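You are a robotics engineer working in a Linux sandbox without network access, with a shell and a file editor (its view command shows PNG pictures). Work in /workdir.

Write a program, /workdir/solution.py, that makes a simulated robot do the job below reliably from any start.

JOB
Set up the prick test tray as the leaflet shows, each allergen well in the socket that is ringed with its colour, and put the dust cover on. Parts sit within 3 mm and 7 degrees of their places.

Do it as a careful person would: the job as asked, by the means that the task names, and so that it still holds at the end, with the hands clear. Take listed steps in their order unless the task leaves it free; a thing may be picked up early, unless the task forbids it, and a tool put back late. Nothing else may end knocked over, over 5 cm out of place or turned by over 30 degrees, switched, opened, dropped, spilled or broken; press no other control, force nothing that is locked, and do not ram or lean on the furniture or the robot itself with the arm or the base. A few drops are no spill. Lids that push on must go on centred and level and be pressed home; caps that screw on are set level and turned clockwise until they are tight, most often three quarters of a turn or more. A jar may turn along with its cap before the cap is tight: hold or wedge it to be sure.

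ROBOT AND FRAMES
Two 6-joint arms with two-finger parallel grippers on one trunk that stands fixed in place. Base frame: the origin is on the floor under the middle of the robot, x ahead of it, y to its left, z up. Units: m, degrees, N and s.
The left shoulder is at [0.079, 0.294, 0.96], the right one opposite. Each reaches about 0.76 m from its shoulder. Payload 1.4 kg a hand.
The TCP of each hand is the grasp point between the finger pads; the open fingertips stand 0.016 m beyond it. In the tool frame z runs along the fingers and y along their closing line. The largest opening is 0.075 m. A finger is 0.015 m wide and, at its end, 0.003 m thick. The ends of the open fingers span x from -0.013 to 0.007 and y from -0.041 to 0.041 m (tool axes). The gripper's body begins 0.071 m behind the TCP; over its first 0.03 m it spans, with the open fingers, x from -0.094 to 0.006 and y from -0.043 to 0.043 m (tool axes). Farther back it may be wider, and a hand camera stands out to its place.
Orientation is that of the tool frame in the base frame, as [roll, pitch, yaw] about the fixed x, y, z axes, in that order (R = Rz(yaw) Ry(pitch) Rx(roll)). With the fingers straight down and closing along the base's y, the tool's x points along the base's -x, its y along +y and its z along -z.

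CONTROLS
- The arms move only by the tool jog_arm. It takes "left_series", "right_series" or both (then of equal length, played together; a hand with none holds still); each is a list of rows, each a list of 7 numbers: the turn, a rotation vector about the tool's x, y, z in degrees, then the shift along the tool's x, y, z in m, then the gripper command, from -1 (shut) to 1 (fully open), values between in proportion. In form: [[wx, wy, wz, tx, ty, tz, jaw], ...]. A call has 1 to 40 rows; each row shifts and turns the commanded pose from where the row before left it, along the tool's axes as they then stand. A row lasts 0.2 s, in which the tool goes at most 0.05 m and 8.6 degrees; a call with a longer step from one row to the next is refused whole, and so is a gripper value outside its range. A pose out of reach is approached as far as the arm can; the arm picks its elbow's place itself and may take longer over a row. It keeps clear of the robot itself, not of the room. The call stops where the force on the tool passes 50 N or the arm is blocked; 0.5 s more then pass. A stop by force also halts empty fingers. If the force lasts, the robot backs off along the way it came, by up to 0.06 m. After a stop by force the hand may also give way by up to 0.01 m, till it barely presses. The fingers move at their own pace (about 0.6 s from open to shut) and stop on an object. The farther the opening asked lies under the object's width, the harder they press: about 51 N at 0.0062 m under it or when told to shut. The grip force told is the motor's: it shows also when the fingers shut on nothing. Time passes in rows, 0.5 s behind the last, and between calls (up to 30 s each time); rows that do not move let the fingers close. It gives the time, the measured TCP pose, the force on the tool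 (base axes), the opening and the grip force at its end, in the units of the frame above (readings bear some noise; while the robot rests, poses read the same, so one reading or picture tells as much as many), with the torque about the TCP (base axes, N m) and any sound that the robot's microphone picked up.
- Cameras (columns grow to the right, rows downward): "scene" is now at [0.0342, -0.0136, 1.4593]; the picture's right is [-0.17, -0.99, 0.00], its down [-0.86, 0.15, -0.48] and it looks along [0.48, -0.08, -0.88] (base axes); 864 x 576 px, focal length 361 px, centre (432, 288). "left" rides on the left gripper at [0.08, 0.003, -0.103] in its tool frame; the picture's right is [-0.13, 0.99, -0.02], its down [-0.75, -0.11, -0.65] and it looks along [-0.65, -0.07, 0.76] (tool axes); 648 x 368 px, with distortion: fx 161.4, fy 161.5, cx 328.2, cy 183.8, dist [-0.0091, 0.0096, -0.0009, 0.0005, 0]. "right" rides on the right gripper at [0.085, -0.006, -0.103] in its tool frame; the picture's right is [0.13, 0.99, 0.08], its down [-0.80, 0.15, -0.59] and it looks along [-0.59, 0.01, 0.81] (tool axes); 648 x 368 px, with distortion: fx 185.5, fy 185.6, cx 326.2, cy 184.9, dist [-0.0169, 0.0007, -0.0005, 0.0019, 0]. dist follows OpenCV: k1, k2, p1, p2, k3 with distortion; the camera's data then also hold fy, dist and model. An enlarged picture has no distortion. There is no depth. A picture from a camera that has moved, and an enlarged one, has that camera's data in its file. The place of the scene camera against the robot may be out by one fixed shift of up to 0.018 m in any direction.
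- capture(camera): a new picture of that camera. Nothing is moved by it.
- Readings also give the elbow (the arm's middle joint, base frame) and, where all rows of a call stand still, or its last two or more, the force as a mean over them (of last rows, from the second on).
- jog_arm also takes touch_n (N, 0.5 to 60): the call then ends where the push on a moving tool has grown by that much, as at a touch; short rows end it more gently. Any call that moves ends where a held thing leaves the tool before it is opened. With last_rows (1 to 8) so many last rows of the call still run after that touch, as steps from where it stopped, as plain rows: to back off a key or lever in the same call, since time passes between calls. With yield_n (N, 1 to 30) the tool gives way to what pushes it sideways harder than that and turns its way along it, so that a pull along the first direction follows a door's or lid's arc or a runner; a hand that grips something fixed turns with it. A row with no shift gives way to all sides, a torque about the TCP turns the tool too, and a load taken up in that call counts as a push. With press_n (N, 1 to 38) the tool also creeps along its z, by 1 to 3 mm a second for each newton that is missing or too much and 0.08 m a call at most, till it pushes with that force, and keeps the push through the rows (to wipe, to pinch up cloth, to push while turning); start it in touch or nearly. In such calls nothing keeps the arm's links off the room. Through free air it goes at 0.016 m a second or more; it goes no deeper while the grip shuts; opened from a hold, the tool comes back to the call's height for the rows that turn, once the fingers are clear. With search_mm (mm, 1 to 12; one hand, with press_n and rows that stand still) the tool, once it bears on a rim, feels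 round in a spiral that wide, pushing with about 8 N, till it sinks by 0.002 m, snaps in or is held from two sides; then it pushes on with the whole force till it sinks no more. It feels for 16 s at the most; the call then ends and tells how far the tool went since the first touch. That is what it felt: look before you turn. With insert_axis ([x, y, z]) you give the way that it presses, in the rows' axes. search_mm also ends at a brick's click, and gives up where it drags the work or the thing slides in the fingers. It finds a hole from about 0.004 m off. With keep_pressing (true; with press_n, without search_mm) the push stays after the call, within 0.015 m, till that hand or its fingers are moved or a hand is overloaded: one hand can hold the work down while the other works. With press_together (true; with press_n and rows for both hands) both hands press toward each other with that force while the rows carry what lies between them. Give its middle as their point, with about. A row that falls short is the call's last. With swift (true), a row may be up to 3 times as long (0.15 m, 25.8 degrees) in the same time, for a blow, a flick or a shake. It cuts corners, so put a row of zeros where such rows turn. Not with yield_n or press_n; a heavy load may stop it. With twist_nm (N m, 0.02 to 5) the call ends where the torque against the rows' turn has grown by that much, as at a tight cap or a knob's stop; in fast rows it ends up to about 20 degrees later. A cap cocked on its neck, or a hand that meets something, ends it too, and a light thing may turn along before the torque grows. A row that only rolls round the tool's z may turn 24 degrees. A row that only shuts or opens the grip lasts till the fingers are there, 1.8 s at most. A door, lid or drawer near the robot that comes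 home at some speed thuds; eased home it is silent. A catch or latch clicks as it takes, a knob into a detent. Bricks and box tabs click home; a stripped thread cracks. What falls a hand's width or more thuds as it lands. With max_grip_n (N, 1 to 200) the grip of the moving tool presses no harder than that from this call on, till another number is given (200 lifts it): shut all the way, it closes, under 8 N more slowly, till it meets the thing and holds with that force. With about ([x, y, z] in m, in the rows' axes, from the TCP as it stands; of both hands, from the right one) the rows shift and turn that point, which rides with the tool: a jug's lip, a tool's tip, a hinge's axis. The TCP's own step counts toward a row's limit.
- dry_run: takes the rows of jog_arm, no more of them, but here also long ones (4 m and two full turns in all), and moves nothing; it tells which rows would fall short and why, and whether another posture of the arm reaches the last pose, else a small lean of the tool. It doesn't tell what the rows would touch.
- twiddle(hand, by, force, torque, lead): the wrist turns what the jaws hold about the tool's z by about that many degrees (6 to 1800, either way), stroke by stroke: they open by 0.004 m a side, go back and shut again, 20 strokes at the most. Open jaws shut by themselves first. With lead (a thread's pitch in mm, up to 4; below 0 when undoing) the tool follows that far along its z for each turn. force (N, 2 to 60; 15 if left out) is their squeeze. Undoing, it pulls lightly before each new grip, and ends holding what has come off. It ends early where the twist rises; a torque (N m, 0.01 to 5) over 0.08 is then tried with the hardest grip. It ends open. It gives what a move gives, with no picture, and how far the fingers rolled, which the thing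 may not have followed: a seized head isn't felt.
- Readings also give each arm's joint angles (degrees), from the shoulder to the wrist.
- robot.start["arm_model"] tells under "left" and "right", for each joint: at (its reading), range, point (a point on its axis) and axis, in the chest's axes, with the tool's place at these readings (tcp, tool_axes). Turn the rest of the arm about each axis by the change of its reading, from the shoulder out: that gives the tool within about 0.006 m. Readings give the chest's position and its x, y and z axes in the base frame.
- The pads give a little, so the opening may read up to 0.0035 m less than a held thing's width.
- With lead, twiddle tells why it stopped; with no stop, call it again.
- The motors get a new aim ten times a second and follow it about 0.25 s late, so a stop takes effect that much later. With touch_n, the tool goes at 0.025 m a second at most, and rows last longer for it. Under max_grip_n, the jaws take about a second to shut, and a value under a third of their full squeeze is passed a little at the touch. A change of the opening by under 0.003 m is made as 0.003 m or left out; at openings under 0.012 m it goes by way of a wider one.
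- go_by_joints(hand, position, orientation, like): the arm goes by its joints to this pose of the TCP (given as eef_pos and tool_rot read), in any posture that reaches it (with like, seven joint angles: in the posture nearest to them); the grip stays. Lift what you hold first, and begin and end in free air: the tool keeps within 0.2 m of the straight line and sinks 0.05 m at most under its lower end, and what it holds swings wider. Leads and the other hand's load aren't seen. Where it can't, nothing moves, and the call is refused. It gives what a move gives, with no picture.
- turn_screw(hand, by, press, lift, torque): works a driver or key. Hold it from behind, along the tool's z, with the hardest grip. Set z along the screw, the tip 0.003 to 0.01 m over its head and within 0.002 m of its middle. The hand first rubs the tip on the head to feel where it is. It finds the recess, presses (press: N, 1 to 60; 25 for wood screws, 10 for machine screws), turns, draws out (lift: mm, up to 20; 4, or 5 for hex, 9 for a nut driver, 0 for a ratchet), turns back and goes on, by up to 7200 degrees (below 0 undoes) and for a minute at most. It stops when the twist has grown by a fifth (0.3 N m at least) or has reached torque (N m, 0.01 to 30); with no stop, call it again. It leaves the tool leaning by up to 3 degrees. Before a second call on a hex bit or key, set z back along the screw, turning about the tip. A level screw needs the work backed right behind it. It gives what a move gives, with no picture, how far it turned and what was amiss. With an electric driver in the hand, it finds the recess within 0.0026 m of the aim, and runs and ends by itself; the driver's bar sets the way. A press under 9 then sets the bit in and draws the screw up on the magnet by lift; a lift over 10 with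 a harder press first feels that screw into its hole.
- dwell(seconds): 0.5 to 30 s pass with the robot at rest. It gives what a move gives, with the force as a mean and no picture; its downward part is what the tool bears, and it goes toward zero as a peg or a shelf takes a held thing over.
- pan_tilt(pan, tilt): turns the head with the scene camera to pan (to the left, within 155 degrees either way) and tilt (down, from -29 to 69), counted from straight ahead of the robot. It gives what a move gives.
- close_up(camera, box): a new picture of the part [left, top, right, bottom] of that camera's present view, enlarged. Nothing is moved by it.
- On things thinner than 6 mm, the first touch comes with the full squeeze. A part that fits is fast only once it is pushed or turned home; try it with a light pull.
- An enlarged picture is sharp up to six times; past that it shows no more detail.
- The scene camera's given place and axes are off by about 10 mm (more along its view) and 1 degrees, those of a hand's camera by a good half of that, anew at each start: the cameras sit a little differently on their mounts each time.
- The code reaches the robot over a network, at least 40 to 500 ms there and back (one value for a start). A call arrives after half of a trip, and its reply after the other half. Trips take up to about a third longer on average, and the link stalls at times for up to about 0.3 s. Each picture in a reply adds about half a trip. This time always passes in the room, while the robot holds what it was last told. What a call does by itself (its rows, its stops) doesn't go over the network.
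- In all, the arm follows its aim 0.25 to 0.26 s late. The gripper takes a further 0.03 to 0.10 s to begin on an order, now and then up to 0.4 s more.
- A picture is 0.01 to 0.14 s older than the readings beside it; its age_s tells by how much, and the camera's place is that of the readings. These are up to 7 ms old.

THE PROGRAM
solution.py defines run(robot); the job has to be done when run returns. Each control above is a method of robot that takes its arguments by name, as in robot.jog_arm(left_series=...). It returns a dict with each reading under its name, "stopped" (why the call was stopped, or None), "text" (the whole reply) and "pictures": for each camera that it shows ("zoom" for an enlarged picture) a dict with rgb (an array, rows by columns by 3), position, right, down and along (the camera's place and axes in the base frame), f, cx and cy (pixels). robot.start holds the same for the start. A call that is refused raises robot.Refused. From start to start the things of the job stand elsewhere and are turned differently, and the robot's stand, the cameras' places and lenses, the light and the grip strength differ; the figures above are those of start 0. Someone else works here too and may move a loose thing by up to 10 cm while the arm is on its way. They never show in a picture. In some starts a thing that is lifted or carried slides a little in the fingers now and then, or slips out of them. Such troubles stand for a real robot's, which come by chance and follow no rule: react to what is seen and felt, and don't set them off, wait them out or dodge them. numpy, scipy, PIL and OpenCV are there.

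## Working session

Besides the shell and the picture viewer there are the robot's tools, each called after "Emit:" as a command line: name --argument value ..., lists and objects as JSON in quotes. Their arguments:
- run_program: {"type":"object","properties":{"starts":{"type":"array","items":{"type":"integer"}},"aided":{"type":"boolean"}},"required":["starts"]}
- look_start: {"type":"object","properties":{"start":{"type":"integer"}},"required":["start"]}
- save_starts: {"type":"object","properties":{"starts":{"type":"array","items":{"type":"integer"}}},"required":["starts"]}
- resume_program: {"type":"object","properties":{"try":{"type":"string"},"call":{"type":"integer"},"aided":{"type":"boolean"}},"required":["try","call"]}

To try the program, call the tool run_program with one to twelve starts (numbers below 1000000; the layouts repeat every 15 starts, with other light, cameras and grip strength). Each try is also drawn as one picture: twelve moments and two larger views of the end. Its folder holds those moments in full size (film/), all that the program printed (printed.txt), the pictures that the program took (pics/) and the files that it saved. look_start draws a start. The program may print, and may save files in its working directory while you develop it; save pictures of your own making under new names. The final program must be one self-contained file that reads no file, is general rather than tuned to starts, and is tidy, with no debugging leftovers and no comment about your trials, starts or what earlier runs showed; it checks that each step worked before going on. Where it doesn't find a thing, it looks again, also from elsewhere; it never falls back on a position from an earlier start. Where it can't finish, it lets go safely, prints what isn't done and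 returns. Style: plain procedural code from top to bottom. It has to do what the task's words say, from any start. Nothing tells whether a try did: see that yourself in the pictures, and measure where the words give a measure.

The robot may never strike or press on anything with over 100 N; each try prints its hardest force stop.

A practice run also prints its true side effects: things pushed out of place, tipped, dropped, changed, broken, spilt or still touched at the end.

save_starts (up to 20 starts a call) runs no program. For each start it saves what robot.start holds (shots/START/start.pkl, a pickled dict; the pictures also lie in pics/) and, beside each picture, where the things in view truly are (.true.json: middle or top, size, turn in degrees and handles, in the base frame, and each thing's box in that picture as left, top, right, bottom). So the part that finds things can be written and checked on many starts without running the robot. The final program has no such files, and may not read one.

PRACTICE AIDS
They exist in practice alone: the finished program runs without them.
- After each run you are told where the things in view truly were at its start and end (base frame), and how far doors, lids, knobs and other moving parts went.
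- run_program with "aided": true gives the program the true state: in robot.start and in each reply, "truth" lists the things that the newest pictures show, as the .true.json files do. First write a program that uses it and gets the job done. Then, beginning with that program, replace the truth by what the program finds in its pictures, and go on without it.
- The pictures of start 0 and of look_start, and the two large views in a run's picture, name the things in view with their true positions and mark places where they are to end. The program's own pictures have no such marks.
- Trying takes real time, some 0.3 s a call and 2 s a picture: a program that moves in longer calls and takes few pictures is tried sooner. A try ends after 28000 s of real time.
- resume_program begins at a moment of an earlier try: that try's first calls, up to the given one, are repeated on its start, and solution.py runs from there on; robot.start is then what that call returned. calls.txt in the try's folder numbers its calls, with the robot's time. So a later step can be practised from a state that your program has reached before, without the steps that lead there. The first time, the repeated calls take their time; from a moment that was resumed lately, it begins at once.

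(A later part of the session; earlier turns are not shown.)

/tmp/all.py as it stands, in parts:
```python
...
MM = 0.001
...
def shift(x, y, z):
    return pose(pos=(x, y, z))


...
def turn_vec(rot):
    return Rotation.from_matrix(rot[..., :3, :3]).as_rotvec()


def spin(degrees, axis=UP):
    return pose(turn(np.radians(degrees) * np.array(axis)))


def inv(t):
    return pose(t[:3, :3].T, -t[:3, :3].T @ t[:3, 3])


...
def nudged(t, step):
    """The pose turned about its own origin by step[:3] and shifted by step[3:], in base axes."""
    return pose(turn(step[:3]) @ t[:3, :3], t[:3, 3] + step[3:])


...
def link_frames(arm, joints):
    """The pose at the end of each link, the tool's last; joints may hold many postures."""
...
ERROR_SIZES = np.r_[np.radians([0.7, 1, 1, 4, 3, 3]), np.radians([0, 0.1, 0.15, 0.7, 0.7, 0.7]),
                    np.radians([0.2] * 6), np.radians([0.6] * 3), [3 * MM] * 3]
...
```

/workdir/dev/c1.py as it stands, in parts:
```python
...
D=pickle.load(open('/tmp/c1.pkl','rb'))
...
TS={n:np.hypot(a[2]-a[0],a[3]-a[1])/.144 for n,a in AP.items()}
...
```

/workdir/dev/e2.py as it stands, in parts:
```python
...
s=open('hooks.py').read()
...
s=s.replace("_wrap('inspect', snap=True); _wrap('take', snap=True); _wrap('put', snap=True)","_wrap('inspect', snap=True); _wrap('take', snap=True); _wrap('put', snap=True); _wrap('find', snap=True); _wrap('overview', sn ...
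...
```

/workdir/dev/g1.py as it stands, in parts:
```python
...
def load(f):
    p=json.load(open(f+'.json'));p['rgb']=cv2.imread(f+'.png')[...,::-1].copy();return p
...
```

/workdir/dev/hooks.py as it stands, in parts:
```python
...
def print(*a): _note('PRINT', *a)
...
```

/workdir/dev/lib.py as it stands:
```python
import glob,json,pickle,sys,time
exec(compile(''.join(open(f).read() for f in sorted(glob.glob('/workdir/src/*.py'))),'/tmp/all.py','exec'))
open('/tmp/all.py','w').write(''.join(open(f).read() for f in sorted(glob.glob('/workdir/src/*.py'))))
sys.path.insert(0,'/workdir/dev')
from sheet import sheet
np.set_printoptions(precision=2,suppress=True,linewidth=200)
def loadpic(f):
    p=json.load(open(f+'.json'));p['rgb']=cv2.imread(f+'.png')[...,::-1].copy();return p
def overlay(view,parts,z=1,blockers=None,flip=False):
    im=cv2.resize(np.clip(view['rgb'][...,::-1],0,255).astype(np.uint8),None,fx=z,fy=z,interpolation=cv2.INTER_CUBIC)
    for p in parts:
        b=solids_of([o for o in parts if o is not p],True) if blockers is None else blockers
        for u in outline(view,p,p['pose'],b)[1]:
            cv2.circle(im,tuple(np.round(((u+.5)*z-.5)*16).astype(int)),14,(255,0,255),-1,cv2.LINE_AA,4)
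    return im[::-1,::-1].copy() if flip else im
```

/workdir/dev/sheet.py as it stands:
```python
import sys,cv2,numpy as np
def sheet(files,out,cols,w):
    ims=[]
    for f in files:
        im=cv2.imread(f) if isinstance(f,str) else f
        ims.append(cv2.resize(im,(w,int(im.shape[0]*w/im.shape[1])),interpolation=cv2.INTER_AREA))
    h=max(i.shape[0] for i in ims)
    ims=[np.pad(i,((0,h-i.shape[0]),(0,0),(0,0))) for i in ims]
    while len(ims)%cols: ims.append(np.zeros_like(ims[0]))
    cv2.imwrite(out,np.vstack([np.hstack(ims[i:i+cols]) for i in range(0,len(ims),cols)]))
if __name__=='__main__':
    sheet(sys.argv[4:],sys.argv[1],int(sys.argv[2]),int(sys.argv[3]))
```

```bash
cd /workdir; cat src/40_kinematics.py src/44_motion.py; ls dev; ls cal 2>/dev/null | head
```

```text
# ---------------------------------------------------------------- arm kinematics

SIDES = dict(left=1, right=-1)
SHOULDER = np.array([0.06, 0.3, 0.0])
# For each joint: its axis, and the link that follows it.
CHAIN = [(2, (0.02, 0, 0)), (1, (0, 0, 0.264)), (1, (-0.06, 0, 0.245)), (1, (0, 0, 0.074)),
         (0, (0, 0, 0)), (2, (0.044, 0, 0.1665))]
JOINT_RANGE = np.radians([(-100, 100), (-40, 110), (16, 160), (-88, 88), (-80, 80), (-118, 118)])


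def tool_pose(yaw, lean, pos=(0, 0, 0)):
    """Fingers down, leaned forward about their closing line and then turned about the vertical."""
    return shift(*pos) @ spin(yaw) @ spin(180 - lean, (0, 1, 0))


def link_frames(arm, joints):
    """The pose at the end of each link, the tool's last; joints may hold many postures."""
    frames = [shift(*arm["base"])]
    for (axis, link), angle in zip(CHAIN, np.moveaxis(joints, -1, 0)):
        a, b = (axis + 1) % 3, (axis + 2) % 3
        step = np.tile(np.eye(4), np.shape(angle) + (1, 1))
        step[..., a, a] = step[..., b, b] = np.cos(angle)
        step[..., b, a], step[..., a, b] = np.sin(angle), -np.sin(angle)
        frames.append(frames[-1] @ step @ shift(*link))
    return frames[1:]


def joints_for(arm, tool):
    """The elbow-up posture for each tool pose; out of reach, the elbow comes out straight."""
    rot = tool[..., :3, :3]
    wrist = tool[..., :3, 3] - rot @ CHAIN[5][1] - arm["base"]
    azimuth = np.arctan2(wrist[..., 1], wrist[..., 0])
    cos, sin = np.cos(azimuth)[..., None], np.sin(azimuth)[..., None]
    out, side = cos * rot[..., 0, :] + sin * rot[..., 1, :], cos * rot[..., 1, :] - sin * rot[..., 0, :]
    pitch = np.arctan2(out[..., 2], rot[..., 2, 2]) % (2 * np.pi)
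    upper, (set_back, _, length), hand = CHAIN[1][1][2], CHAIN[2][1], CHAIN[3][1][2]
    fore = np.hypot(set_back, length)
    r = np.hypot(wrist[..., 0], wrist[..., 1]) - CHAIN[0][1][0] - hand * np.sin(pitch)
    z = wrist[..., 2] - hand * np.cos(pitch)
    bend = np.arccos(np.clip((r * r + z * z - upper ** 2 - fore ** 2) / (2 * upper * fore), -1, 1))
    shoulder = np.arctan2(r, z) - np.arctan2(fore * np.sin(bend), upper + fore * np.cos(bend))
    elbow = bend - np.arctan2(set_back, length)
    return np.stack([azimuth, shoulder, elbow, pitch - shoulder - elbow,
                     -np.arcsin(np.clip(side[..., 2], -1, 1)), np.arctan2(side[..., 0], side[..., 1])], -1)


def joint_margin(joints):
    """Degrees left to the nearest end of a joint's range."""
    return np.degrees(np.minimum(joints - JOINT_RANGE[:, 0], JOINT_RANGE[:, 1] - joints).min(-1))


# ---------------------------------------------------------------- moving an arm

FULL_GAP = 0.075
# Expected size of each error of an arm: joint zeros, sag per N m, play, the camera's turn and shift.
ERROR_SIZES = np.r_[np.radians([0.7, 1, 1, 4, 3, 3]), np.radians([0, 0.1, 0.15, 0.7, 0.7, 0.7]),
                    np.radians([0.2] * 6), np.radians([0.6] * 3), [3 * MM] * 3]
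PLAY_TRAVEL = np.radians(0.3)


def make_arm(start, side):
    arm = dict(side=side, base=SHOULDER * (1, SIDES[side], 1) + start["chest position"], jaw=1.0, held=None,
               errors=np.zeros(len(ERROR_SIZES)), play=np.zeros(6), lag=np.zeros(6), parked=False, balance=1.0)
    take_readings(arm, start)
    mount = inv(arm["read"]) @ camera_pose(start["pictures"][side])
    return dict(arm, aim=arm["read"], mount=mount, eye=mount)


def take_readings(arm, reply):
    side = arm["side"]
    rot = Rotation.from_euler("xyz", reply[side + "_tool_rot"], degrees=True).as_matrix()
    arm["read"], arm["gap"] = pose(rot, reply[side + "_eef_pos"]), reply[side + "_finger_gap"]
    arm["joints"] = joints_for(arm, arm["read"])


def gravity_loads(arm, joints):
    """Roughly the torque with which the arm's own weight turns each joint."""
    frames = link_frames(arm, joints)
    ends = [t[..., :3, 3] for t in frames]
    weights = [(12, (ends[0] + ends[1]) / 2), (8, (ends[1] + ends[2]) / 2), (4.5, ends[3]), (3.5, ends[4]),
               (6, ends[5] + frames[5][..., :3, :3] @ (-0.035, 0, -0.1))]
    loads = np.zeros_like(joints)
    for k in range(1, 6):
        torque = sum(np.cross(middle - ends[k - 1], -weight * UP) for weight, middle in weights[k - 1:])
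        loads[..., k] = (torque * frames[k][..., :3, CHAIN[k][0]]).sum(-1)
    return loads


def camera_at(arm, joints, loads, play, errors):
    """Where the hand's camera truly is when the motors read these joint angles."""
    bent = joints + errors[:6] + errors[6:12] * loads + errors[12:18] * play
    return link_frames(arm, bent)[-1] @ nudged(arm["mount"], errors[18:])


def true_tool(arm, joints=None):
    """Where the fingers truly are at these readings, or now."""
    joints = arm["joints"] if joints is None else joints
    return camera_at(arm, joints, gravity_loads(arm, joints), arm["play"], arm["errors"]) @ inv(arm["eye"])


def reading_for(arm, tool, rounds=3):
    """The pose that the motors read when the fingers truly have this one."""
    read = tool
    for _ in range(rounds):
        joints = joints_for(arm, read)
        read = tool @ np.linalg.inv(true_tool(arm, joints)) @ link_frames(arm, joints)[-1]
    return read


def landing(cell, part, place):
    """Where the part first touches something when it falls from this pose."""
    lacking = lacking_height(height_map(cell, known_parts(cell, part)), apply(place, surface_points(part)))
    return shift(0, 0, min(lacking[0], 0)) @ place


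def drive(cell, arm, aims, step=0.035, **options):
    """Leads the commanded pose through the aims, and checks that nothing stopped the hand or left it."""
    rows = []
    for aim in aims:
        way = offset(arm["aim"], aim)
        count = int(max(np.linalg.norm(way[3:]) / step, np.degrees(np.linalg.norm(way[:3])) / 7.5)) + 1
        line = [nudged(arm["aim"], way * k / count) for k in range(count + 1)]
        moves = [inv(a) @ b for a, b in zip(line, line[1:])]
        rows += [[float(v) for v in (*np.degrees(turn_vec(m)), *m[:3, 3], arm["jaw"])] for m in moves]
        turned = joints_for(arm, aim) - joints_for(arm, arm["aim"])
        arm.update(aim=aim, play=np.clip(arm["play"] - turned / PLAY_TRAVEL, -1, 1), parked=False)
    for first in range(0, len(rows), 40):
        reply = cell["robot"].jog_arm(**{arm["side"] + "_series": rows[first:first + 40]}, **options)
        take_readings(arm, reply)
        dropped = arm["held"] and (arm["gap"] < arm["width"] / 2 or "left the tool" in str(reply["stopped"]))
        if dropped or reply["stopped"] or "press_n" in options:
            arm.update(aim=arm["read"], lag=np.zeros(6))
        if dropped:
            arm["held"].update(pose=landing(cell, arm["held"], true_tool(arm) @ arm["hold"]), doubtful=True)
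            arm["held"] = None
            raise Mishap("it slipped out of the fingers")
        if reply["stopped"] and "press_n" not in options:
            raise Mishap(f"the hand was stopped: {reply['stopped']}")
    return reply


def set_gap(cell, arm, gap, **options):
    arm["jaw"] = float(np.clip(2 * gap / FULL_GAP - 1, -1, 1))
    drive(cell, arm, [arm["aim"]] * 2, **options)


def carried_points(arm):
    pts = hand_points(arm, arm["gap"])
    return np.vstack([pts, apply(arm["hold"], surface_points(arm["held"]))]) if arm["held"] else pts


def travel(cell, arm, goal, heights):
    """Takes the hand straight up, over everything on the way, and to rest above the goal."""
    arm.update(aim=arm["read"], lag=np.zeros(6))
    end = joints_for(arm, reading_for(arm, goal))
    count = int(np.abs(np.degrees(end - arm["joints"]) / (1, 1.5, 2, 3, 3, 3)).max()) + 2
    joints = np.linspace(arm["joints"], end, count)
    tools, reads = true_tool(arm, joints), link_frames(arm, joints)[-1]
    lacking = lacking_height(heights, swept(tools, carried_points(arm)))
    level = reads[:, 2, 3] + np.clip(np.minimum(lacking[:, -2], lacking[:, -4] + 0.05), 0, 0.2)
    reads[:, 2, 3] = np.minimum(np.maximum.accumulate(level), np.maximum.accumulate(level[::-1])[::-1])
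    drive(cell, arm, [reads[0], *reads[::3], reads[-1]])


def park(cell, arm):
    """Puts the hand out of the other arm's way and out of the scene camera's view."""
    place = tool_pose(0, 0, (0.27, 0.42 * SIDES[arm["side"]], 1.0))
    if not arm["parked"]:
        if "mat" in cell:
            travel(cell, arm, place, height_map(cell, [], 0.11))
        take_readings(arm, cell["robot"].go_by_joints(hand=arm["side"], position=place[:3, 3].tolist(),
                                                      orientation=[180, 0, 180]))
        arm.update(aim=place, parked=True)
a1.py
a2.py
a3.py
a4.py
a5.py
b1.py
build.sh
c1.py
c2.py
e1.py
e2.py
e3.py
e4.py
ed.py
exp1.py
exp2.py
exp3.py
exp4.py
exp5.py
f1.py
f2.py
f3.py
g1.py
g2.py
g3.py
g4.py
g5.py
hooks.py
j1.py
j2.py
j3.py
kin.py
lib.py
mock.py
rp.py
s1.py
s2.py
s3.py
s4.py
sheet.py
show.py
src_016
t1.py
t2.py
t3.py
t4.py
t5.py
t6.py
t7.py
t8.py
t9.py
v0.py
0
1
10
11
13
4
5
6
8
9
```

```bash
cd /workdir; grep -E "==|PRINT|SEATED|seated|STOP|SOUND" runs/018_start0/log.txt | cut -c1-110 | sed -n 8,90p
```

```text
 135 == brown left -143/30>-84/30 w19 c0.3  0.09 t=343
 180 PRINT brown well: it slid in the fingers
 181 == brown left held>23/29 w19 c0.0 stopover t0 5.75 t=488
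 185 STOP stopped in row 3 (left hand): the held thing left the tool; the commanded pose is now the measured o
 185 PRINT brown well: it slipped out of the fingers
 189 == brown right 48/41>84/40 w19 c0.8  0.10 t=514
 201 PRINT brown well: it slid in the fingers
 202 == brown right held>60/49 w19 c0.0  0.06 t=551
 205 PRINT brown well: it slid in the fingers
 206 == brown right held>60/50 w19 c0.0  0.06 t=558
 268 PRINT brown well: it could not be lined up with its seat
 269 == brown right held>60/50 w19 c0.0  0.06 t=745
 353 PRINT brown well: it could not be lined up with its seat
 354 == brown right held>60/52 w19 c0.0  0.09 t=989
 413   NOT SEATED tray=0.26 well=0.36 [  0.    0.    0.    0.    0.  -50.4]
 416 == brown right -57/11>84/40 w19 c0.8  0.12 t=1150
 420 PRINT brown well: it does not lie as it was seen
 421 == green left -132/30>-12/30 w19 c0.3  0.12 t=1168
 543 PRINT green well: it did not go into its seat
 544 == green left held>-11/31 w19 c0.0  0.08 t=1548
 645 PRINT green well: it did not go into its seat
 646 == green left held>-11/31 w19 c0.0  0.07 t=1866
 768 PRINT green well: it did not go into its seat
 769 == green left held>-11/31 w19 c0.0  0.06 t=2242
 846 STOP stopped in row 3 (left hand): the force on the tool passed its limit at 50 N (the readings are from 
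 846 PRINT green well: the hand was stopped: stopped in row 3 (left hand): the force on the tool passed its li
 847 == green left held>-11/32 w19 c0.0  0.07 t=2481
```

```bash
cd /workdir; ls runs/018_start0 | head -20; ls runs/018_start0/film | head -20; sed -n 70,110p runs/018_start0/log.txt | cut -c1-170; cat dev/rp.py dev/show.py
```

```text
calls.txt
film
film.png
log.pkl
log.txt
pics
printed.txt
solution.py
00_0s.png
01_49s.png
02_128s.png
03_231s.png
04_372s.png
05_599s.png
06_832s.png
07_1100s.png
08_1376s.png
09_1727s.png
10_2129s.png
11_2486s.png
 157   hold well=0.79 tray=0.16 dhold [-0.   0.  -0.2 -0.2 -0.   0.1] drift [0. 0. 0. 0. 0. 0.] miss [-0.6  0.1 17.9  0.1 -0.1 -0.1]
 158   lower [ 2.7 -2.2  9.3 -0.8 -1.1 -0.1] F [ 1.6 -1.   9.3]
 160   lift [-10.7   5.9  -4.3   1.8   3.3   0.1] gap 17.30
 160   FEEL [-15.8   2.6  -5.9  -0.6  -0.9  -0.5] [-1.5  0.5  3.9] t 18.60 
 161   hold well=0.82 tray=0.84 dhold [-0.1 -0.  -0.   0.1  0.1 -0.1] drift [ 7.6 -5.7 -4.5 -0.2 -0.  -0.2] miss [-20.2   5.8  15.2  -1.1  -1.8  -0.4]
 162   lift [-11.7   7.1  13.7   2.4   3.4   0.4] gap 17.30
 166   approach x4 [ 1.2 -1.  -1.9  0.1  0.1  0.1] F [1.4 0.  6.1]
 167   hold well=0.78 tray=0.21 dhold [-0.2  0.  -0.2 -0.1 -0.2  0. ] drift [0. 0. 0. 0. 0. 0.] miss [ 1.9 -0.4 17.7 -0.1 -0.   0.1]
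 169   approach x2 [-0.5  0.5 -1.3  0.1 -0.1 -0.2] F [ 1.5 -0.8  4.1]
 170   hold well=0.76 tray=0.27 dhold [-0.1  0.  -0.  -0.2  0.   0.1] drift [0. 0. 0. 0. 0. 0.] miss [ 0.3  1.2 18.1  0.2 -0.3 -0.2]
 171   lower [ 1.6 -1.5  9.6 -0.9 -0.7 -0.3] F [-0.6 -1.1  7.5]
 173   lift [-11.7   6.9  -3.7   1.6   3.1   0.3] gap 17.30
 173   FEEL [-17.5   3.2  -5.8  -1.6  -2.2  -0.6] [ 1.1 -0.7  2.7] t 18.60 
 174   hold well=0.83 tray=0.81 dhold [-0.1  0.  -0.  -0.  -0.   0. ] drift [ 7.1 -6.  -4.3 -0.3 -0.  -0.2] miss [-21.5   7.7  15.4  -2.3  -2.9  -0.7]
 175   lift [-12.3   6.   16.3   2.6   4.1   0.7] gap 17.30
 179   approach x4 [ 2.3 -0.9 -2.2 -0.2 -0.2  0. ] F [-1.   0.7  4.5]
 180   hold well=0.78 tray=0.19 dhold [-0.3 -0.  -0.2  0.  -0.3 -0. ] drift [0. 0. 0. 0. 0. 0.] miss [ 1.6 -1.9 17.4 -0.5 -0.2  0. ]
 180 PRINT brown well: it slid in the fingers
 181   lift [-3.6  2.4 29.8  1.1  1.8 -0.1] gap 17.30
 181 == brown left held>23/29 w19 c0.0 stopover t0 5.75 t=488
 183   approach x1 [ 1.8  0.2  2.8  0.1 -0.7  0.2] F [0.5 0.1 0.6]
 184   hold well=0.83 tray=0.82 dhold [ 0.2 -0.  -0.2  0.1  0.2 -0. ] drift [ 3.5 -4.3  0.4  0.1  0.  -0. ] miss [-1.7  4.4 44.4 -0.1 -0.6  0.3]
 185 STOP stopped in row 3 (left hand): the held thing left the tool; the commanded pose is now the measured one
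 185 PRINT brown well: it slipped out of the fingers
 186   lift [-1.3  2.1 41.4  0.2  0.1  0.1] gap 0.00
 188   approach x1 [ 2.5 -2.   7.  -0.2 -0.4  0.2] F [ 0.4 -0.5 -0.2]
 189   INSPECT well=0.91 [  -7.    -0.1    3.7    1.1    4.  -107.6] left [306.2  69.2 769.2] t2 TRUE [324.  67. 762.] t0
 189 == brown right 48/41>84/40 w19 c0.8  0.10 t=514
 194   approach x1 [-1.1  1.2  2.5  0.3  0.3  0.2] F [0.5 0.3 0.2]
 195   resting well=0.80 [  2.    3.6  -1.4  -1.8  -1.2 -21. ]
 196   approach x1 [ 0.1  0.1  0.  -0.2  0.1  0.2] F [0.5 0.2 1.8]
 197   grip 17.50 F [-0.6  0.2 -0.3]
 198   lift [-0.4 -0.8 41.8 -0.4  0.3  0. ] gap 17.50
 200   approach x1 [ 3.  -0.5  9.9  0.7 -0.9 -0. ] F [-0.5 -0.1  0.8]
 201   hold well=0.70 tray=0.77 dhold [-0.4  0.  -2.   0.2  9.2 -0.2] drift [-2.1 -1.1 -0.6  0.1  0.  -0. ] miss [ 5.3 -0.1 54.3 -8.5 -0.3 -0.1]
 201 PRINT brown well: it slid in the fingers
 202   lift [-1.6 -0.3 38.7 -0.3  0.7  0. ] gap 17.30
 202 == brown right held>60/49 w19 c0.0  0.06 t=551
 204   approach x1 [ 1.4 -0.   8.9  0.3 -0.4 -0.1] F [-0.1 -0.2  0.3]
 205   hold well=0.70 tray=0.77 dhold [-2.7  0.4  6.5 -0.   1.2  0. ] drift [-2.4 -0.8 -1.1  0.1  0.1 -0.2] miss [ 6.9  6.9 50.  -0.8  0.1  0.1]
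 205 PRINT brown well: it slid in the fingers
"""replay helpers: R=Run('013_start3'); R.call(i) re-executes snapshot at call count i with recorded replies"""
import lib,zlib,os
from lib import *
class Refused(Exception): pass
class Run:
    def __init__(s,name):
        s.d='/workdir/runs/'+name;s.L=pickle.load(open(s.d+'/log.pkl','rb'));s.calls=s.L['calls'];s.Refused=Refused
        s.lenses={k:dict(p,rgb=s.rgb('000_'+k)) for k,p in s.L['start']['pictures'].items()}
        F=sorted([os.path.basename(f)[:-4] for f in glob.glob(s.d+'/pics/*.png') if not os.path.basename(f).startswith('000')],key=lambda f:int(f.split('_')[0]))
        N=[i+1 for i,(_,_,r) in enumerate(s.calls) if r for c in r['pictures']];assert len(N)==len(F),(len(N),len(F));s.file=dict(zip(N,F))
    def rgb(s,n): return cv2.imread(s.d+'/pics/'+n+'.png')[...,::-1].copy()
    def __getattr__(s,name):
        if name.startswith('__'): raise AttributeError
        def f(**k):
            while s.calls[s.n][0]!=name: s.n+=1
            r=dict(s.calls[s.n][2]);s.n+=1
            r['pictures']={c:dict(p,rgb=s.rgb(s.file[s.n])) for c,p in r['pictures'].items()};return r
        return f
    def snaps(s,name): return [n for n,f,_ in s.L['snaps'] if f==name]
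    def args(s,n,name):
        a,k=pickle.loads(zlib.decompress([b for m,f,b in s.L['snaps'] if f==name and m<=n][-1]));s.n=[m for m,f,b in s.L['snaps'] if f==name and m<=n][-1]
        a[0].update(robot=s,lenses=s.lenses)
        c=a[0]
        for p in c['parts']+[c['tray'],c['rack']]:
            q=make_part(p['kind'],c['scale'],None,p['colour']);p.update({k:q[k] for k in q if k not in('pose','seated','doubtful')})
        return a
V=[]
_hv=lib.hand_view
def hv(*a,**k):
    v=_hv(*a,**k);V.append(v);return v
lib.hand_view=hv
def mm(a,b):
    d=offset(a,b);return np.r_[d[3:]*1000,np.degrees(d[:3])].round(1)
def label(im,t):
    cv2.putText(im,str(t),(4,22),0,.7,(0,0,0),4);cv2.putText(im,str(t),(4,22),0,.7,(0,255,255),1);return im
# show.py run n1 n2 ... : overlay (last fit) for sight_* whose picture is call n ; n suffixed r = raw picture
from rp import *
R=Run(sys.argv[1]);ims=[]
for w in sys.argv[2:]:
    n=int(w.rstrip('r'))
    if w.endswith('r'): ims.append(label(np.ascontiguousarray(cv2.resize(R.rgb(R.file[n]),(648,368))[...,::-1]),n));continue
    name=[f for m,f,_ in R.L['snaps'] if m<n and f.startswith('sight')][-1];a=R.args(n-1,name);cell,arm=a[:2];V.clear()
    try: r=getattr(lib,name)(*a)
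    except Mishap: r=None
    v=V[0];T=true_tool(arm)
    if name=='sight_hold': ps=[dict(arm['held'],pose=T@arm['hold'])]
    elif name=='sight_resting': ps=[dict(a[2],pose=a[3] if a[2]['pose'] is None else a[2]['pose'])]
    else: ps=[dict(a[2],pose=a[3] if r is None else r)]
    ims.append(label(overlay(v,ps,1),n))
sheet(ims,'/tmp/a.png',2 if len(ims)<5 else 3,560 if len(ims)<5 else 460)
```

```bash
cd /workdir/dev; python3 show.py 018_start0 124r 131r 135r 147r 151r 157r; cat ../src/30_vision.py
```

```text
# ---------------------------------------------------------------- fitting shapes to pictures

def camera_pose(pic):
    u, _, vt = np.linalg.svd(np.array([pic["right"], pic["down"], pic["along"]]).T)
    return pose(u @ vt, pic["position"])


def make_view(pic, eye, balance=1.0):
    """A white-balanced picture together with the pose from which it is believed to be taken."""
    rgb = cv2.GaussianBlur(pic["rgb"].astype(np.float32), (0, 0), 0.8) * np.float32(balance)
    return dict(rgb=rgb, eye=eye, f=pic["f"], centre=np.array([pic["cx"], pic["cy"]]) - 0.5)


def project(view, pts):
    local = apply(inv(view["eye"]), pts)
    return view["f"] * local[..., :2] / np.maximum(local[..., 2:], 0.01) + view["centre"]


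def rays(view, uv):
    flat = (np.asarray(uv) - view["centre"]) / view["f"]
    return np.concatenate([flat, np.ones_like(flat[..., :1])], -1) @ view["eye"][:3, :3].T


def on_level(view, uv, height):
    way = rays(view, uv)
    return view["eye"][:3, 3] + way * (height - view["eye"][2, 3]) / way[..., 2:]


def pixel_size(view, point):
    return max(apply(inv(view["eye"]), point)[2], 0.03) / view["f"]


def sample(image, uv):
    uv = np.asarray(uv, np.float32)
    grid = uv if uv.ndim == 3 else uv[:, None]
    out = cv2.remap(image, grid[..., 0], grid[..., 1], cv2.INTER_LINEAR, borderMode=cv2.BORDER_REPLICATE)
    return out if uv.ndim == 3 else out[:, 0]


def inside(view, uv, border=3):
    return ((uv > border) & (uv < np.array(view["rgb"].shape[1::-1]) - 1 - border)).all(-1)


def outline(view, part, place, blockers):
    """The part's visible edge samples: points, pixels, outward normals in the picture, hues."""
    pts, tangents, outward, hues = visible_edges(part, place, view["eye"][:3, 3], blockers)
    uv = project(view, pts)
    normals = unit(project(view, pts + 1e-5 * tangents) - uv)[:, ::-1] * [-1, 1]
    normals[((project(view, pts + 1e-5 * outward) - uv) * normals).sum(1) < 0] *= -1
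    keep = inside(view, uv)
    return pts[keep], uv[keep], normals[keep], hues[keep]


def find_edges(view, uv, normals, hues, reach):
    """For each sample, the distance in pixels to the likeliest edge along its normal, and its strength."""
    step = max(0.5, reach / 16)
    steps = np.arange(-reach - step, reach + 1.5 * step, step)
    line = uv[:, None] + steps[:, None] * normals[:, None]
    across, along = normals[:, None], normals[:, None, ::-1] * [-1, 1]
    inner, outer = (sum(sample(view["rgb"], line + side * across + k * along) for k in (-1.5, 0, 1.5)) / 3
                    for side in (-0.8, 0.8))
    level = (inner + outer).mean(1, keepdims=True) / 2 + 25
    strength = np.linalg.norm((outer - inner) / level, axis=2)
    slant = np.linalg.norm((sample(view["rgb"], line + 1.6 * along) - sample(view["rgb"], line - 1.6 * along))
                           / level, axis=2) / 2
    coloured = np.linalg.norm(hues, axis=1, keepdims=True) > 0.3
    match = (hue_of(sample(view["rgb"], line - 2.5 * across)) * unit(hues)[:, None]).sum(2)
    worth = np.maximum(strength - slant, 0) * np.where(coloured, np.clip(1.6 * match, 0.15, 1), 1)
    peak = (strength[:, 1:-1] >= strength[:, :-2]) & (strength[:, 1:-1] > strength[:, 2:])
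    worth = worth[:, 1:-1] * peak
    best = np.argmax(np.sqrt(worth) * np.exp(-0.7 * (steps[1:-1] / reach) ** 2), 1)
    row = np.arange(len(uv))
    a, b, c = (strength[row, best + k] for k in range(3))
    return steps[best + 1] + step * np.clip((a - c) / (2 * (a - 2 * b + c) - 1e-9), -1, 1), worth[row, best]


def edge_planes(view, part, place, blockers, reach):
    """Each edge sample should lie in the plane through the eye and the edge found for it.

    Rows: point, plane normal, plane offset, tolerance, weight."""
    pts, uv, normals, hues = outline(view, part, place, blockers)
    if len(pts) == 0:
        return np.zeros((0, 9))
    size = pixel_size(view, pts.mean(0))
    found, worth = find_edges(view, uv, normals, hues, max(reach / size, 2.0))
    uv = uv + found[:, None] * normals
    planes = unit(np.cross(rays(view, uv), rays(view, uv + normals[:, ::-1] * [-1, 1])))
    tolerance = np.full(len(pts), np.hypot(0.45 * size, 0.15 * MM))
    return np.c_[pts, planes, planes @ view["eye"][:3, 3], tolerance, np.clip((worth - 0.008) / 0.03, 0, 1)]


def refine(views, part, place, blockers, slack, axes=np.eye(3), prior=None, reach=2.5 * MM):
    """Pulls the pose onto the edges in the views. Gives the pose and the share of its edges that are met.

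    slack: how far the pose may be from the prior, in degrees about and millimetres along the given axes."""
    prior = place if prior is None else prior
    stiff = np.kron(np.eye(2), axes.T) / np.r_[np.radians(slack[:3]), np.array(slack[3:]) * MM][:, None]
    stiff = 6 * stiff.T @ stiff
    for share in (1, 0.8, 0.5, 0.4, 0.4):
        rows = np.vstack([edge_planes(view, part, place, blockers, max(reach * share, MM)) for view in views])
        if len(rows) < 12:
            return place, 0.0
        local, planes, (height, tolerance, weight) = apply(inv(place), rows[:, :3]), rows[:, 3:6], rows[:, 6:].T
        for width in (4, 3, 2, 1.5, 1.5):
            pts = apply(place, local)
            miss = ((pts * planes).sum(1) - height) / tolerance
            slope = np.c_[np.cross(pts - place[:3, 3], planes), planes] / tolerance[:, None]
            trust = weight / (1 + (miss / max(1.5, width * share * 1.5)) ** 2) ** 2
            place = nudged(place, np.linalg.solve((slope.T * trust) @ slope + stiff,
                                                  -(slope.T * trust) @ miss + stiff @ offset(place, prior)))
    return place, float((weight * np.exp(-(miss / 2.5) ** 2)).sum() / (len(rows) + 8))


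def features(rgb):
    """Edge direction (as a doubled angle, so without sign) and hue at each pixel."""
    level = np.log(rgb + 25)
    gx, gy = (cv2.Sobel(level, cv2.CV_32F, *order) / 8 for order in ((1, 0), (0, 1)))
    doubled = np.stack([(gx * gx - gy * gy).sum(2), 2 * (gx * gy).sum(2)], -1)
    doubled /= (gx * gx + gy * gy).sum(2)[..., None] + 0.0008
    return np.dstack([cv2.GaussianBlur(doubled, (0, 0), 0.8), hue_of(rgb)]).astype(np.float32)


def stencil(uv, normals, hues):
    """The features that edge samples expect, as a small picture, with the pixel of its top left corner."""
    corner = np.floor(uv.min(0)).astype(int) - 3
    out = np.zeros((*(np.ceil(uv.max(0)).astype(int) + 4 - corner)[::-1], 4), np.float32)
    x, y = np.round(uv - corner).astype(int).T
    np.add.at(out[..., :2], (y, x), np.c_[normals[:, 0] ** 2 - normals[:, 1] ** 2, 2 * normals.prod(1)])
    x, y = np.round(uv - 1.5 * normals - corner).astype(int).T
    np.add.at(out[..., 2:], (y, x), 0.6 * hues)
    return out / (len(uv) + 20), corner


def slide(view, part, guesses, blockers, reach, grain=1.0 * MM, peaks=1):
    """Slides the outline of each guessed pose over the picture. Gives the best places of each, best first."""
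    size = pixel_size(view, guesses[0][:3, 3])
    zoom = min(1.0, size / grain)
    field = features(cv2.resize(view["rgb"], None, fx=zoom, fy=zoom, interpolation=cv2.INTER_AREA))
    span = int(reach / size * zoom) + 1
    field = np.pad(field, ((span + 6, span + 6), (span + 6, span + 6), (0, 0)))
    found = []
    for guess in guesses:
        pts, uv, normals, hues = outline(view, part, guess, blockers)
        if len(pts) < 12:
            continue
        shape, (x, y) = stencil((uv + 0.5) * zoom - 0.5 + 6, normals, hues)
        window = field[y:y + shape.shape[0] + 2 * span, x:x + shape.shape[1] + 2 * span]
        scores = cv2.matchTemplate(window, shape, cv2.TM_CCORR)
        tops = np.argwhere(scores == cv2.dilate(scores, np.ones((9, 9))))
        for top in tops[np.argsort(-scores[tuple(tops.T)])[:peaks]]:
            step = view["eye"][:3, :2] @ (top[::-1] - span) / zoom * pixel_size(view, pts.mean(0))
            found.append((scores[tuple(top)], shift(*step) @ guess))
    return [place for _, place in sorted(found, key=lambda item: -item[0])]


def locate(views, part, guesses, blockers, reach, slack, axes=np.eye(3), tries=3, grain=1.0 * MM):
    """The best fit near any of the guessed poses, and its share of edges met."""
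    starts = slide(views[0], part, guesses, blockers, reach, grain)[:tries]
    fits = [refine(views, part, start, blockers, slack, axes, reach=2.5 * grain) for start in starts]
    return max(fits, key=lambda fit: fit[1], default=(guesses[0], 0.0))
```

View /tmp/a.png

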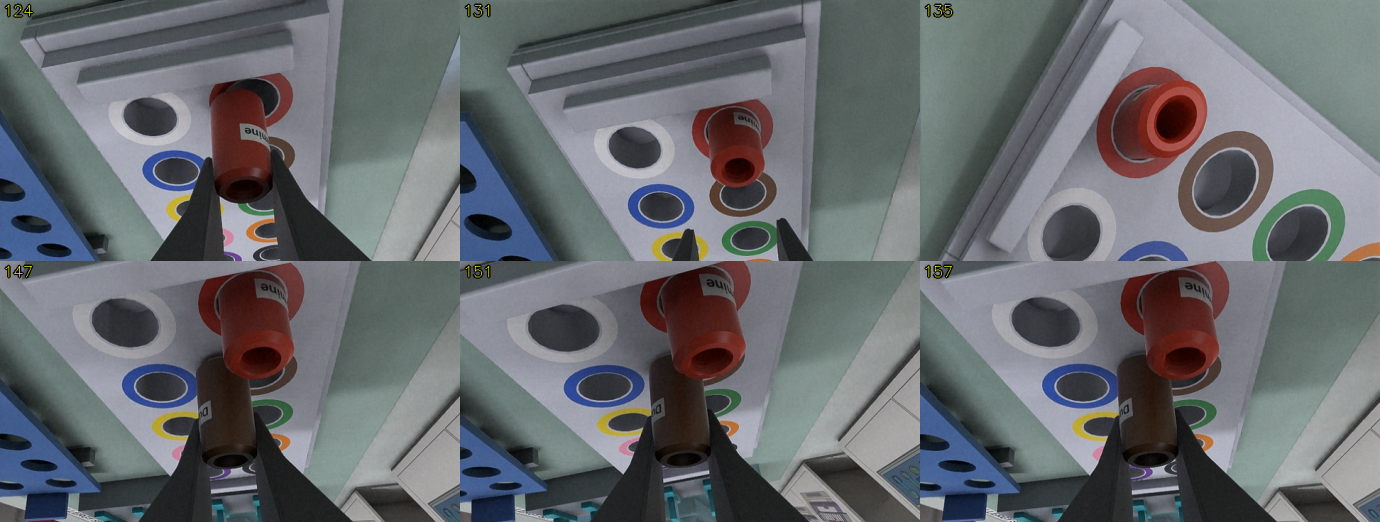

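```bash
cd /workdir/dev; cat c2.py | head -60; cat lib.py; ls ../cal/0 | head
```

```text
from c1 import *
np.set_printoptions(precision=1)
def frames(arm,q,dl,dr):
    T=shift(*arm['base'])
    for i,((ax,link),a) in enumerate(zip(CHAIN,q.T)):
        R=np.tile(np.eye(4),(len(a),1,1));R[:,:3,:3]=Rotation.from_rotvec(np.outer(a,np.eye(3)[ax])).as_matrix()
        T=T@R@pose(turn(dr[i]),np.add(link,dl[i]))
    return T
def fit(n,side,use,pr=False):
    c=D[n]['cell'];S=D[n]['s'][side];arm=c['arms'][side];q,l,p,X=(np.array([s[k] for s in S]) for k in('joints','loads','play','seen'));X[:,:3,3]*=TS[n]*MM
    u=lambda k,v:v if k in use.split() else 1e-9
    sig=np.r_[ERROR_SIZES,[u('dl',.005)]*18,[u('dr',.02)]*18,[u('gain',.02)]*6,[u('pos',.05)]*6]
    def f(x,raw=False):
        e=x[4:]*sig
        b=q+e[:6]+e[6:12]*l+e[12:18]*p+e[60:66]*(q-q.mean(0))
        T=frames(arm,b,e[24:42].reshape(6,3),e[42:60].reshape(6,3))
        if 'pos' in use: T[:,:3,3]=frames(arm,b+e[66:72],e[24:42].reshape(6,3),e[42:60].reshape(6,3))[:,:3,3]
        m=inv(c['tray']['pose']@shift(*x[:3]*.01)@spin(x[3]))@T@nudged(arm['mount'],e[18:24])@X
        if raw: return np.c_[m[:,:3,3]*1000,np.degrees(turn_vec(m))*10]
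        return np.r_[m[:,:3,3].ravel()/.0007,np.degrees(turn_vec(m)).ravel()/.15,x]
    r=least_squares(f,np.zeros(76),max_nfev=8);e=r.x[4:]*sig
    if pr: print(n,side,use,round(r.cost),f(r.x,1).std(0),np.degrees(e[:6]),'dl',e[27:39]*1000 if 'dl' in use else '',e[60:66]*100 if 'gain' in use else '',np.degrees(e[66:]) if 'pos' in use else '')
    if pr==2: print(np.c_[np.degrees(q),f(r.x,1)])
    return r.cost
fit(0,'left','',2)
for use in('dl','dr','gain','pos','dl dr gain'): fit(0,'left',use,1)
for use in('','dl','dr','gain','pos'): print(use,[round(fit(n,s,use)) for n in(0,1,4,9,10) for s in SIDES])
import glob,json,pickle,sys,time
exec(compile(''.join(open(f).read() for f in sorted(glob.glob('/workdir/src/*.py'))),'/tmp/all.py','exec'))
open('/tmp/all.py','w').write(''.join(open(f).read() for f in sorted(glob.glob('/workdir/src/*.py'))))
sys.path.insert(0,'/workdir/dev')
from sheet import sheet
np.set_printoptions(precision=2,suppress=True,linewidth=200)
def loadpic(f):
    p=json.load(open(f+'.json'));p['rgb']=cv2.imread(f+'.png')[...,::-1].copy();return p
def overlay(view,parts,z=1,blockers=None,flip=False):
    im=cv2.resize(np.clip(view['rgb'][...,::-1],0,255).astype(np.uint8),None,fx=z,fy=z,interpolation=cv2.INTER_CUBIC)
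    for p in parts:
        b=solids_of([o for o in parts if o is not p],True) if blockers is None else blockers
        for u in outline(view,p,p['pose'],b)[1]:
            cv2.circle(im,tuple(np.round(((u+.5)*z-.5)*16).astype(int)),14,(255,0,255),-1,cv2.LINE_AA,4)
    return im[::-1,::-1].copy() if flip else im
calls.txt
film
film.png
log.pkl
pics
printed.txt
solution.py
```

```bash
cd /workdir/dev; cat c1.py | head -30; timeout 500 python3 - <<'E'
import re
src=open('c2.py').read().split("for use in('','dl'")[0]
exec(src)
E
```

```text
from lib import *
import os
N=[0,1,4,5,6,8,9,10,11,13]
if not os.path.exists('/tmp/c1.pkl'):
    D={}
    for n in N:
        L=pickle.load(open(f'../cal/{n}/log.pkl','rb'));L['cell'].pop('lenses');D[n]=dict(cell=L['cell'],s=L['sightings'])
    pickle.dump(D,open('/tmp/c1.pkl','wb'))
D=pickle.load(open('/tmp/c1.pkl','rb'))
AP={0:(.422,-.202,.557,-.183,.771),1:(.39,-.152,.532,-.154,.773),4:(.394,-.154,.525,-.134,.777),5:(.35,-.186,.482,-.174,.782),6:(.388,-.115,.522,-.125,.769),8:(.417,.025,.555,.062,.768),9:(.441,-.257,.58,-.254,.774),10:(.317,-.179,.456,-.164,.778),11:(.378,-.216,.515,-.251,.78),13:(.302,-.239,.44,-.236,.77)}
TS={n:np.hypot(a[2]-a[0],a[3]-a[1])/.144 for n,a in AP.items()}
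if __name__=='__main__':
  np.set_printoptions(precision=1)
  for n in N:
    c=D[n]['cell'];print(n,'scale',round(c['scale'],3),round(TS[n],3),'z',round((c['tray']['pose'][2,3]-AP[n][4])*1000,1))
    for side,S in D[n]['s'].items():
        arm=c['arms'][side];q,l,p,X=(np.array([s[k] for s in S]) for k in('joints','loads','play','seen'));X[:,:3,3]*=c['scale']*MM
        m=inv(c['tray']['pose'])@camera_at(arm,q,l,p,arm['errors'])@X;e=np.degrees(arm['errors'])
        print('  ',m[:,:3,3].std(0)*1000,(np.degrees(turn_vec(m)).std(0)*10),e[:6],e[7:12],e[12:18])
0 left  229 [2.5 1.2 0.8 1.5 1.5 1.2] [ 1.  -2.2 -2.9 12.6 -0.8 -0.2] dl   
[[ -48.    18.2   94.2   40.4  -19.9  -33.4   -1.5   -0.8    1.3   -2.     0.1    0.2]
 [ -48.8   31.1   77.3   41.6   -7.2  -18.5   -1.4    1.1    0.    -2.1    1.5    1.4]
 [ -31.7   25.5   82.2   46.5   -5.8  -17.7   -1.7    2.2    0.3    0.9   -0.1    1.8]
 [ -31.8   39.4   57.6   63.9   -6.1  -28.6    1.1    0.     0.1    0.3   -1.8   -2.6]
 [ -42.4   51.7   43.1   64.5  -16.6  -52.1    7.7   -0.6    0.3   -0.8   -2.2   -1.8]
 [ -57.3   41.3   62.7   50.5  -33.2  -58.2   -2.1    2.     0.4   -0.5    1.6    1.6]
 [ -40.    30.6   79.8   57.3  -15.6  -70.8   -0.8    0.4   -0.4    1.6   -0.    -0.7]
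 [ -49.2   25.    85.1   64.    -7.1 -101.3   -1.5   -1.1    1.    -1.1    0.1   -0.6]
 [ -37.4   12.7  101.5   54.3   -8.1  -60.3   -0.9   -0.4    0.8   -1.3    0.5    1.1]
 [ -32.5    5.1  116.5   53.1    8.3  -79.7    1.3   -3.1   -0.6   -0.1   -0.3    0.3]
 [ -22.    27.5   89.    61.7    9.3  -55.5   -2.1    0.4   -2.3    3.2    4.7    1.2]
 [ -16.3   26.5   85.2   41.7    4.4   10.2   -2.2    0.5   -0.     0.4    1.9   -0.1]
 [ -13.1   39.3   69.4   62.     0.6    1.     4.1   -0.8   -0.5    2.2   -0.2   -0.1]
 [ -17.9   38.1   65.8   58.9   22.    64.     2.5   -0.9   -0.7    0.3    0.8   -1.5]
 [ -22.7   23.4   86.9   62.6    8.5   91.5   -1.4    1.     0.2    1.1    0.3   -0.8]
 [ -35.4   32.    76.8   61.6    5.4   67.2   -2.1    1.2   -0.7   -0.5    2.3   -0.8]
 [ -56.1   32.9   77.2   63.5    0.4   19.8   -2.3    0.9    1.3   -2.3    2.7   -0.4]
 [ -48.    15.2  101.8   44.7    4.1   18.3    0.7   -0.5    1.1   -2.4    0.     0.3]
 [ -28.    17.6   99.5   31.8   10.2   20.7    0.8    0.1   -0.5   -0.4   -0.6    1.7]
 [ -37.4    8.7  114.    50.8   -4.8   82.4    1.5   -1.5   -0.9    0.5    0.6   -0.4]]
0 left dl 186 [2.2 1.1 0.8 1.4 1.7 1.2] [ 0.8 -0.7 -1.1  9.9 -0.8 -0.3] dl [  2.4   1.4  -1.1 -10.    1.4  -0.9   1.4   1.4   6.6   1.4  -1.5   3. ]  
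0 left dr 181 [2.1 1.2 0.7 1.4 1.4 0.9] [ 0.3 -0.6 -1.5 13.7 -0.3 -0.1] dl   
0 left gain 206 [2.3 1.1 0.8 1.6 1.3 1.8] [ 1.  -0.  -1.7  9.3 -0.8 -0.2] dl  [-0.8  0.5  0.3  3.8  0.3  0. ] 
0 left pos 207 [2.3 1.1 0.9 1.4 1.7 1.3] [ 1.1 -0.1 -0.4  8.8 -0.8  0.1] dl   [-0.5 -0.5 -3.1  5.1 -0.9 -0.2]
0 left dl dr gain 140 [1.8 1.1 0.7 1.4 1.2 1. ] [ 0.3  0.5 -0.4  7.3 -0.3 -0.1] dl [ 5.1  0.8 -1.9 -5.   0.8 -0.4  1.9  0.9  3.   1.9 -2.1  3.3] [-0.2  1.7  1.1  4.6  0.7  0. ] 
```

```bash
cd /workdir/dev; cat > c3.py <<'E'
from c1 import *
np.set_printoptions(precision=1)
def lin(n,side):
    c=D[n]['cell'];S=D[n]['s'][side];arm=c['arms'][side];q,l,p,X=(np.array([s[k] for s in S]) for k in('joints','loads','play','seen'));X[:,:3,3]*=TS[n]*MM
    def f(x,dq=0):
        e=x[4:]*ERROR_SIZES
        T=link_frames(arm,q+e[:6]+e[6:12]*l+e[12:18]*p+dq)[-1]
        m=inv(c['tray']['pose']@shift(*x[:3]*.01)@spin(x[3]))@T@nudged(arm['mount'],e[18:24])@X
        return np.r_[m[:,:3,3].ravel()/.0007,np.degrees(turn_vec(m)).ravel()/.15,x]
    r=least_squares(f,np.zeros(28));r0=f(r.x)
    def col(j,v):
        d=np.zeros_like(q);d[:,j]=v*1e-5;return (f(r.x,d)-r0)/1e-5
    return q,l,p,r0,r.jac,col
def gain(r0,J,cols,s=np.radians(1)):
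    C=np.array(cols).T*s;A=np.block([[J,C],[np.zeros((len(cols),J.shape[1])),np.eye(len(cols))]]);b=np.r_[r0,np.zeros(len(cols))]
    x=np.linalg.lstsq(A,-b,rcond=None)[0];return (np.sum((A@x+b)**2))/2,x[-len(cols):]
if __name__=='__main__':
  for n,side in [(0,'left'),(0,'right'),(1,'left'),(4,'left'),(9,'right'),(10,'left')]:
    q,l,p,r0,J,col=lin(n,side);print(n,side,round(r0@r0/2))
    for j in range(6):
        g=[(gain(r0,J,[col(j,np.sin(k*q[:,j])),col(j,np.cos(k*q[:,j]))]),k) for k in range(1,40)]
        (c,x),k=min(g,key=lambda t:t[0][0]);print('   j',j,'best k',k,round(c),np.hypot(*x).round(2),end=' |')
    print()
    print('   all',[(k,round(gain(r0,J,[col(j,f(k*q[:,j])) for j in range(6) for f in(np.sin,np.cos)])[0])) for k in (1,2,3,4,6,8,12)])
E
python3 c3.py; python3 -c "
import pickle;L=pickle.load(open('../cal/0/log.pkl','rb'));print(L.keys());print(L['sightings']['left'][0].keys())"; sed -n 8,14p ../cal/0/calls.txt | cut -c1-250
```

```text
0 left 229
   j 0 best k 23 210 0.18 |   j 1 best k 20 211 0.18 |   j 2 best k 1 188 2.21 |   j 3 best k 3 212 0.67 |   j 4 best k 28 217 0.16 |   j 5 best k 19 221 0.17 |
   all [(1, 170), (2, 159), (3, 164), (4, 168), (6, 180), (8, 192), (12, 200)]
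0 right 78
   j 0 best k 8 73 0.09 |   j 1 best k 18 68 0.1 |   j 2 best k 17 72 0.09 |   j 3 best k 39 71 0.13 |   j 4 best k 30 70 0.16 |   j 5 best k 8 74 0.12 |
   all [(1, 72), (2, 72), (3, 69), (4, 69), (6, 71), (8, 68), (12, 71)]
1 left 32
   j 0 best k 23 31 0.05 |   j 1 best k 18 30 0.05 |   j 2 best k 13 29 0.06 |   j 3 best k 14 31 0.06 |   j 4 best k 4 30 0.14 |   j 5 best k 38 31 0.07 |
   all [(1, 28), (2, 28), (3, 28), (4, 28), (6, 28), (8, 28), (12, 27)]
4 left 102
   j 0 best k 22 92 0.13 |   j 1 best k 38 87 0.13 |   j 2 best k 22 93 0.12 |   j 3 best k 11 94 0.3 |   j 4 best k 31 97 0.15 |   j 5 best k 1 97 0.26 |
   all [(1, 84), (2, 83), (3, 89), (4, 84), (6, 86), (8, 83), (12, 85)]
9 right 42
   j 0 best k 24 40 0.05 |   j 1 best k 6 36 0.09 |   j 2 best k 4 34 0.11 |   j 3 best k 18 35 0.11 |   j 4 best k 39 38 0.1 |   j 5 best k 2 38 0.13 |
   all [(1, 30), (2, 27), (3, 27), (4, 27), (6, 29), (8, 33), (12, 34)]
10 left 103
   j 0 best k 35 101 0.03 |   j 1 best k 20 95 0.15 |   j 2 best k 22 81 0.16 |   j 3 best k 23 92 0.15 |   j 4 best k 34 96 0.15 |   j 5 best k 10 99 0.13 |
   all [(1, 96), (2, 91), (3, 90), (4, 88), (6, 87), (8, 91), (12, 89)]
dict_keys(['first', 'tiles', 'fingers', 'tray', 'leaflet', 'cell', 'sightings'])
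dict_keys(['joints', 'loads', 'play', 'seen', 'score'])
8 4.7 s close_up
9 4.9 s close_up
10 5.0 s close_up
11 5.2 s close_up
12 5.3 s close_up
13 5.5 s close_up
14 7.0 s jog_arm
```

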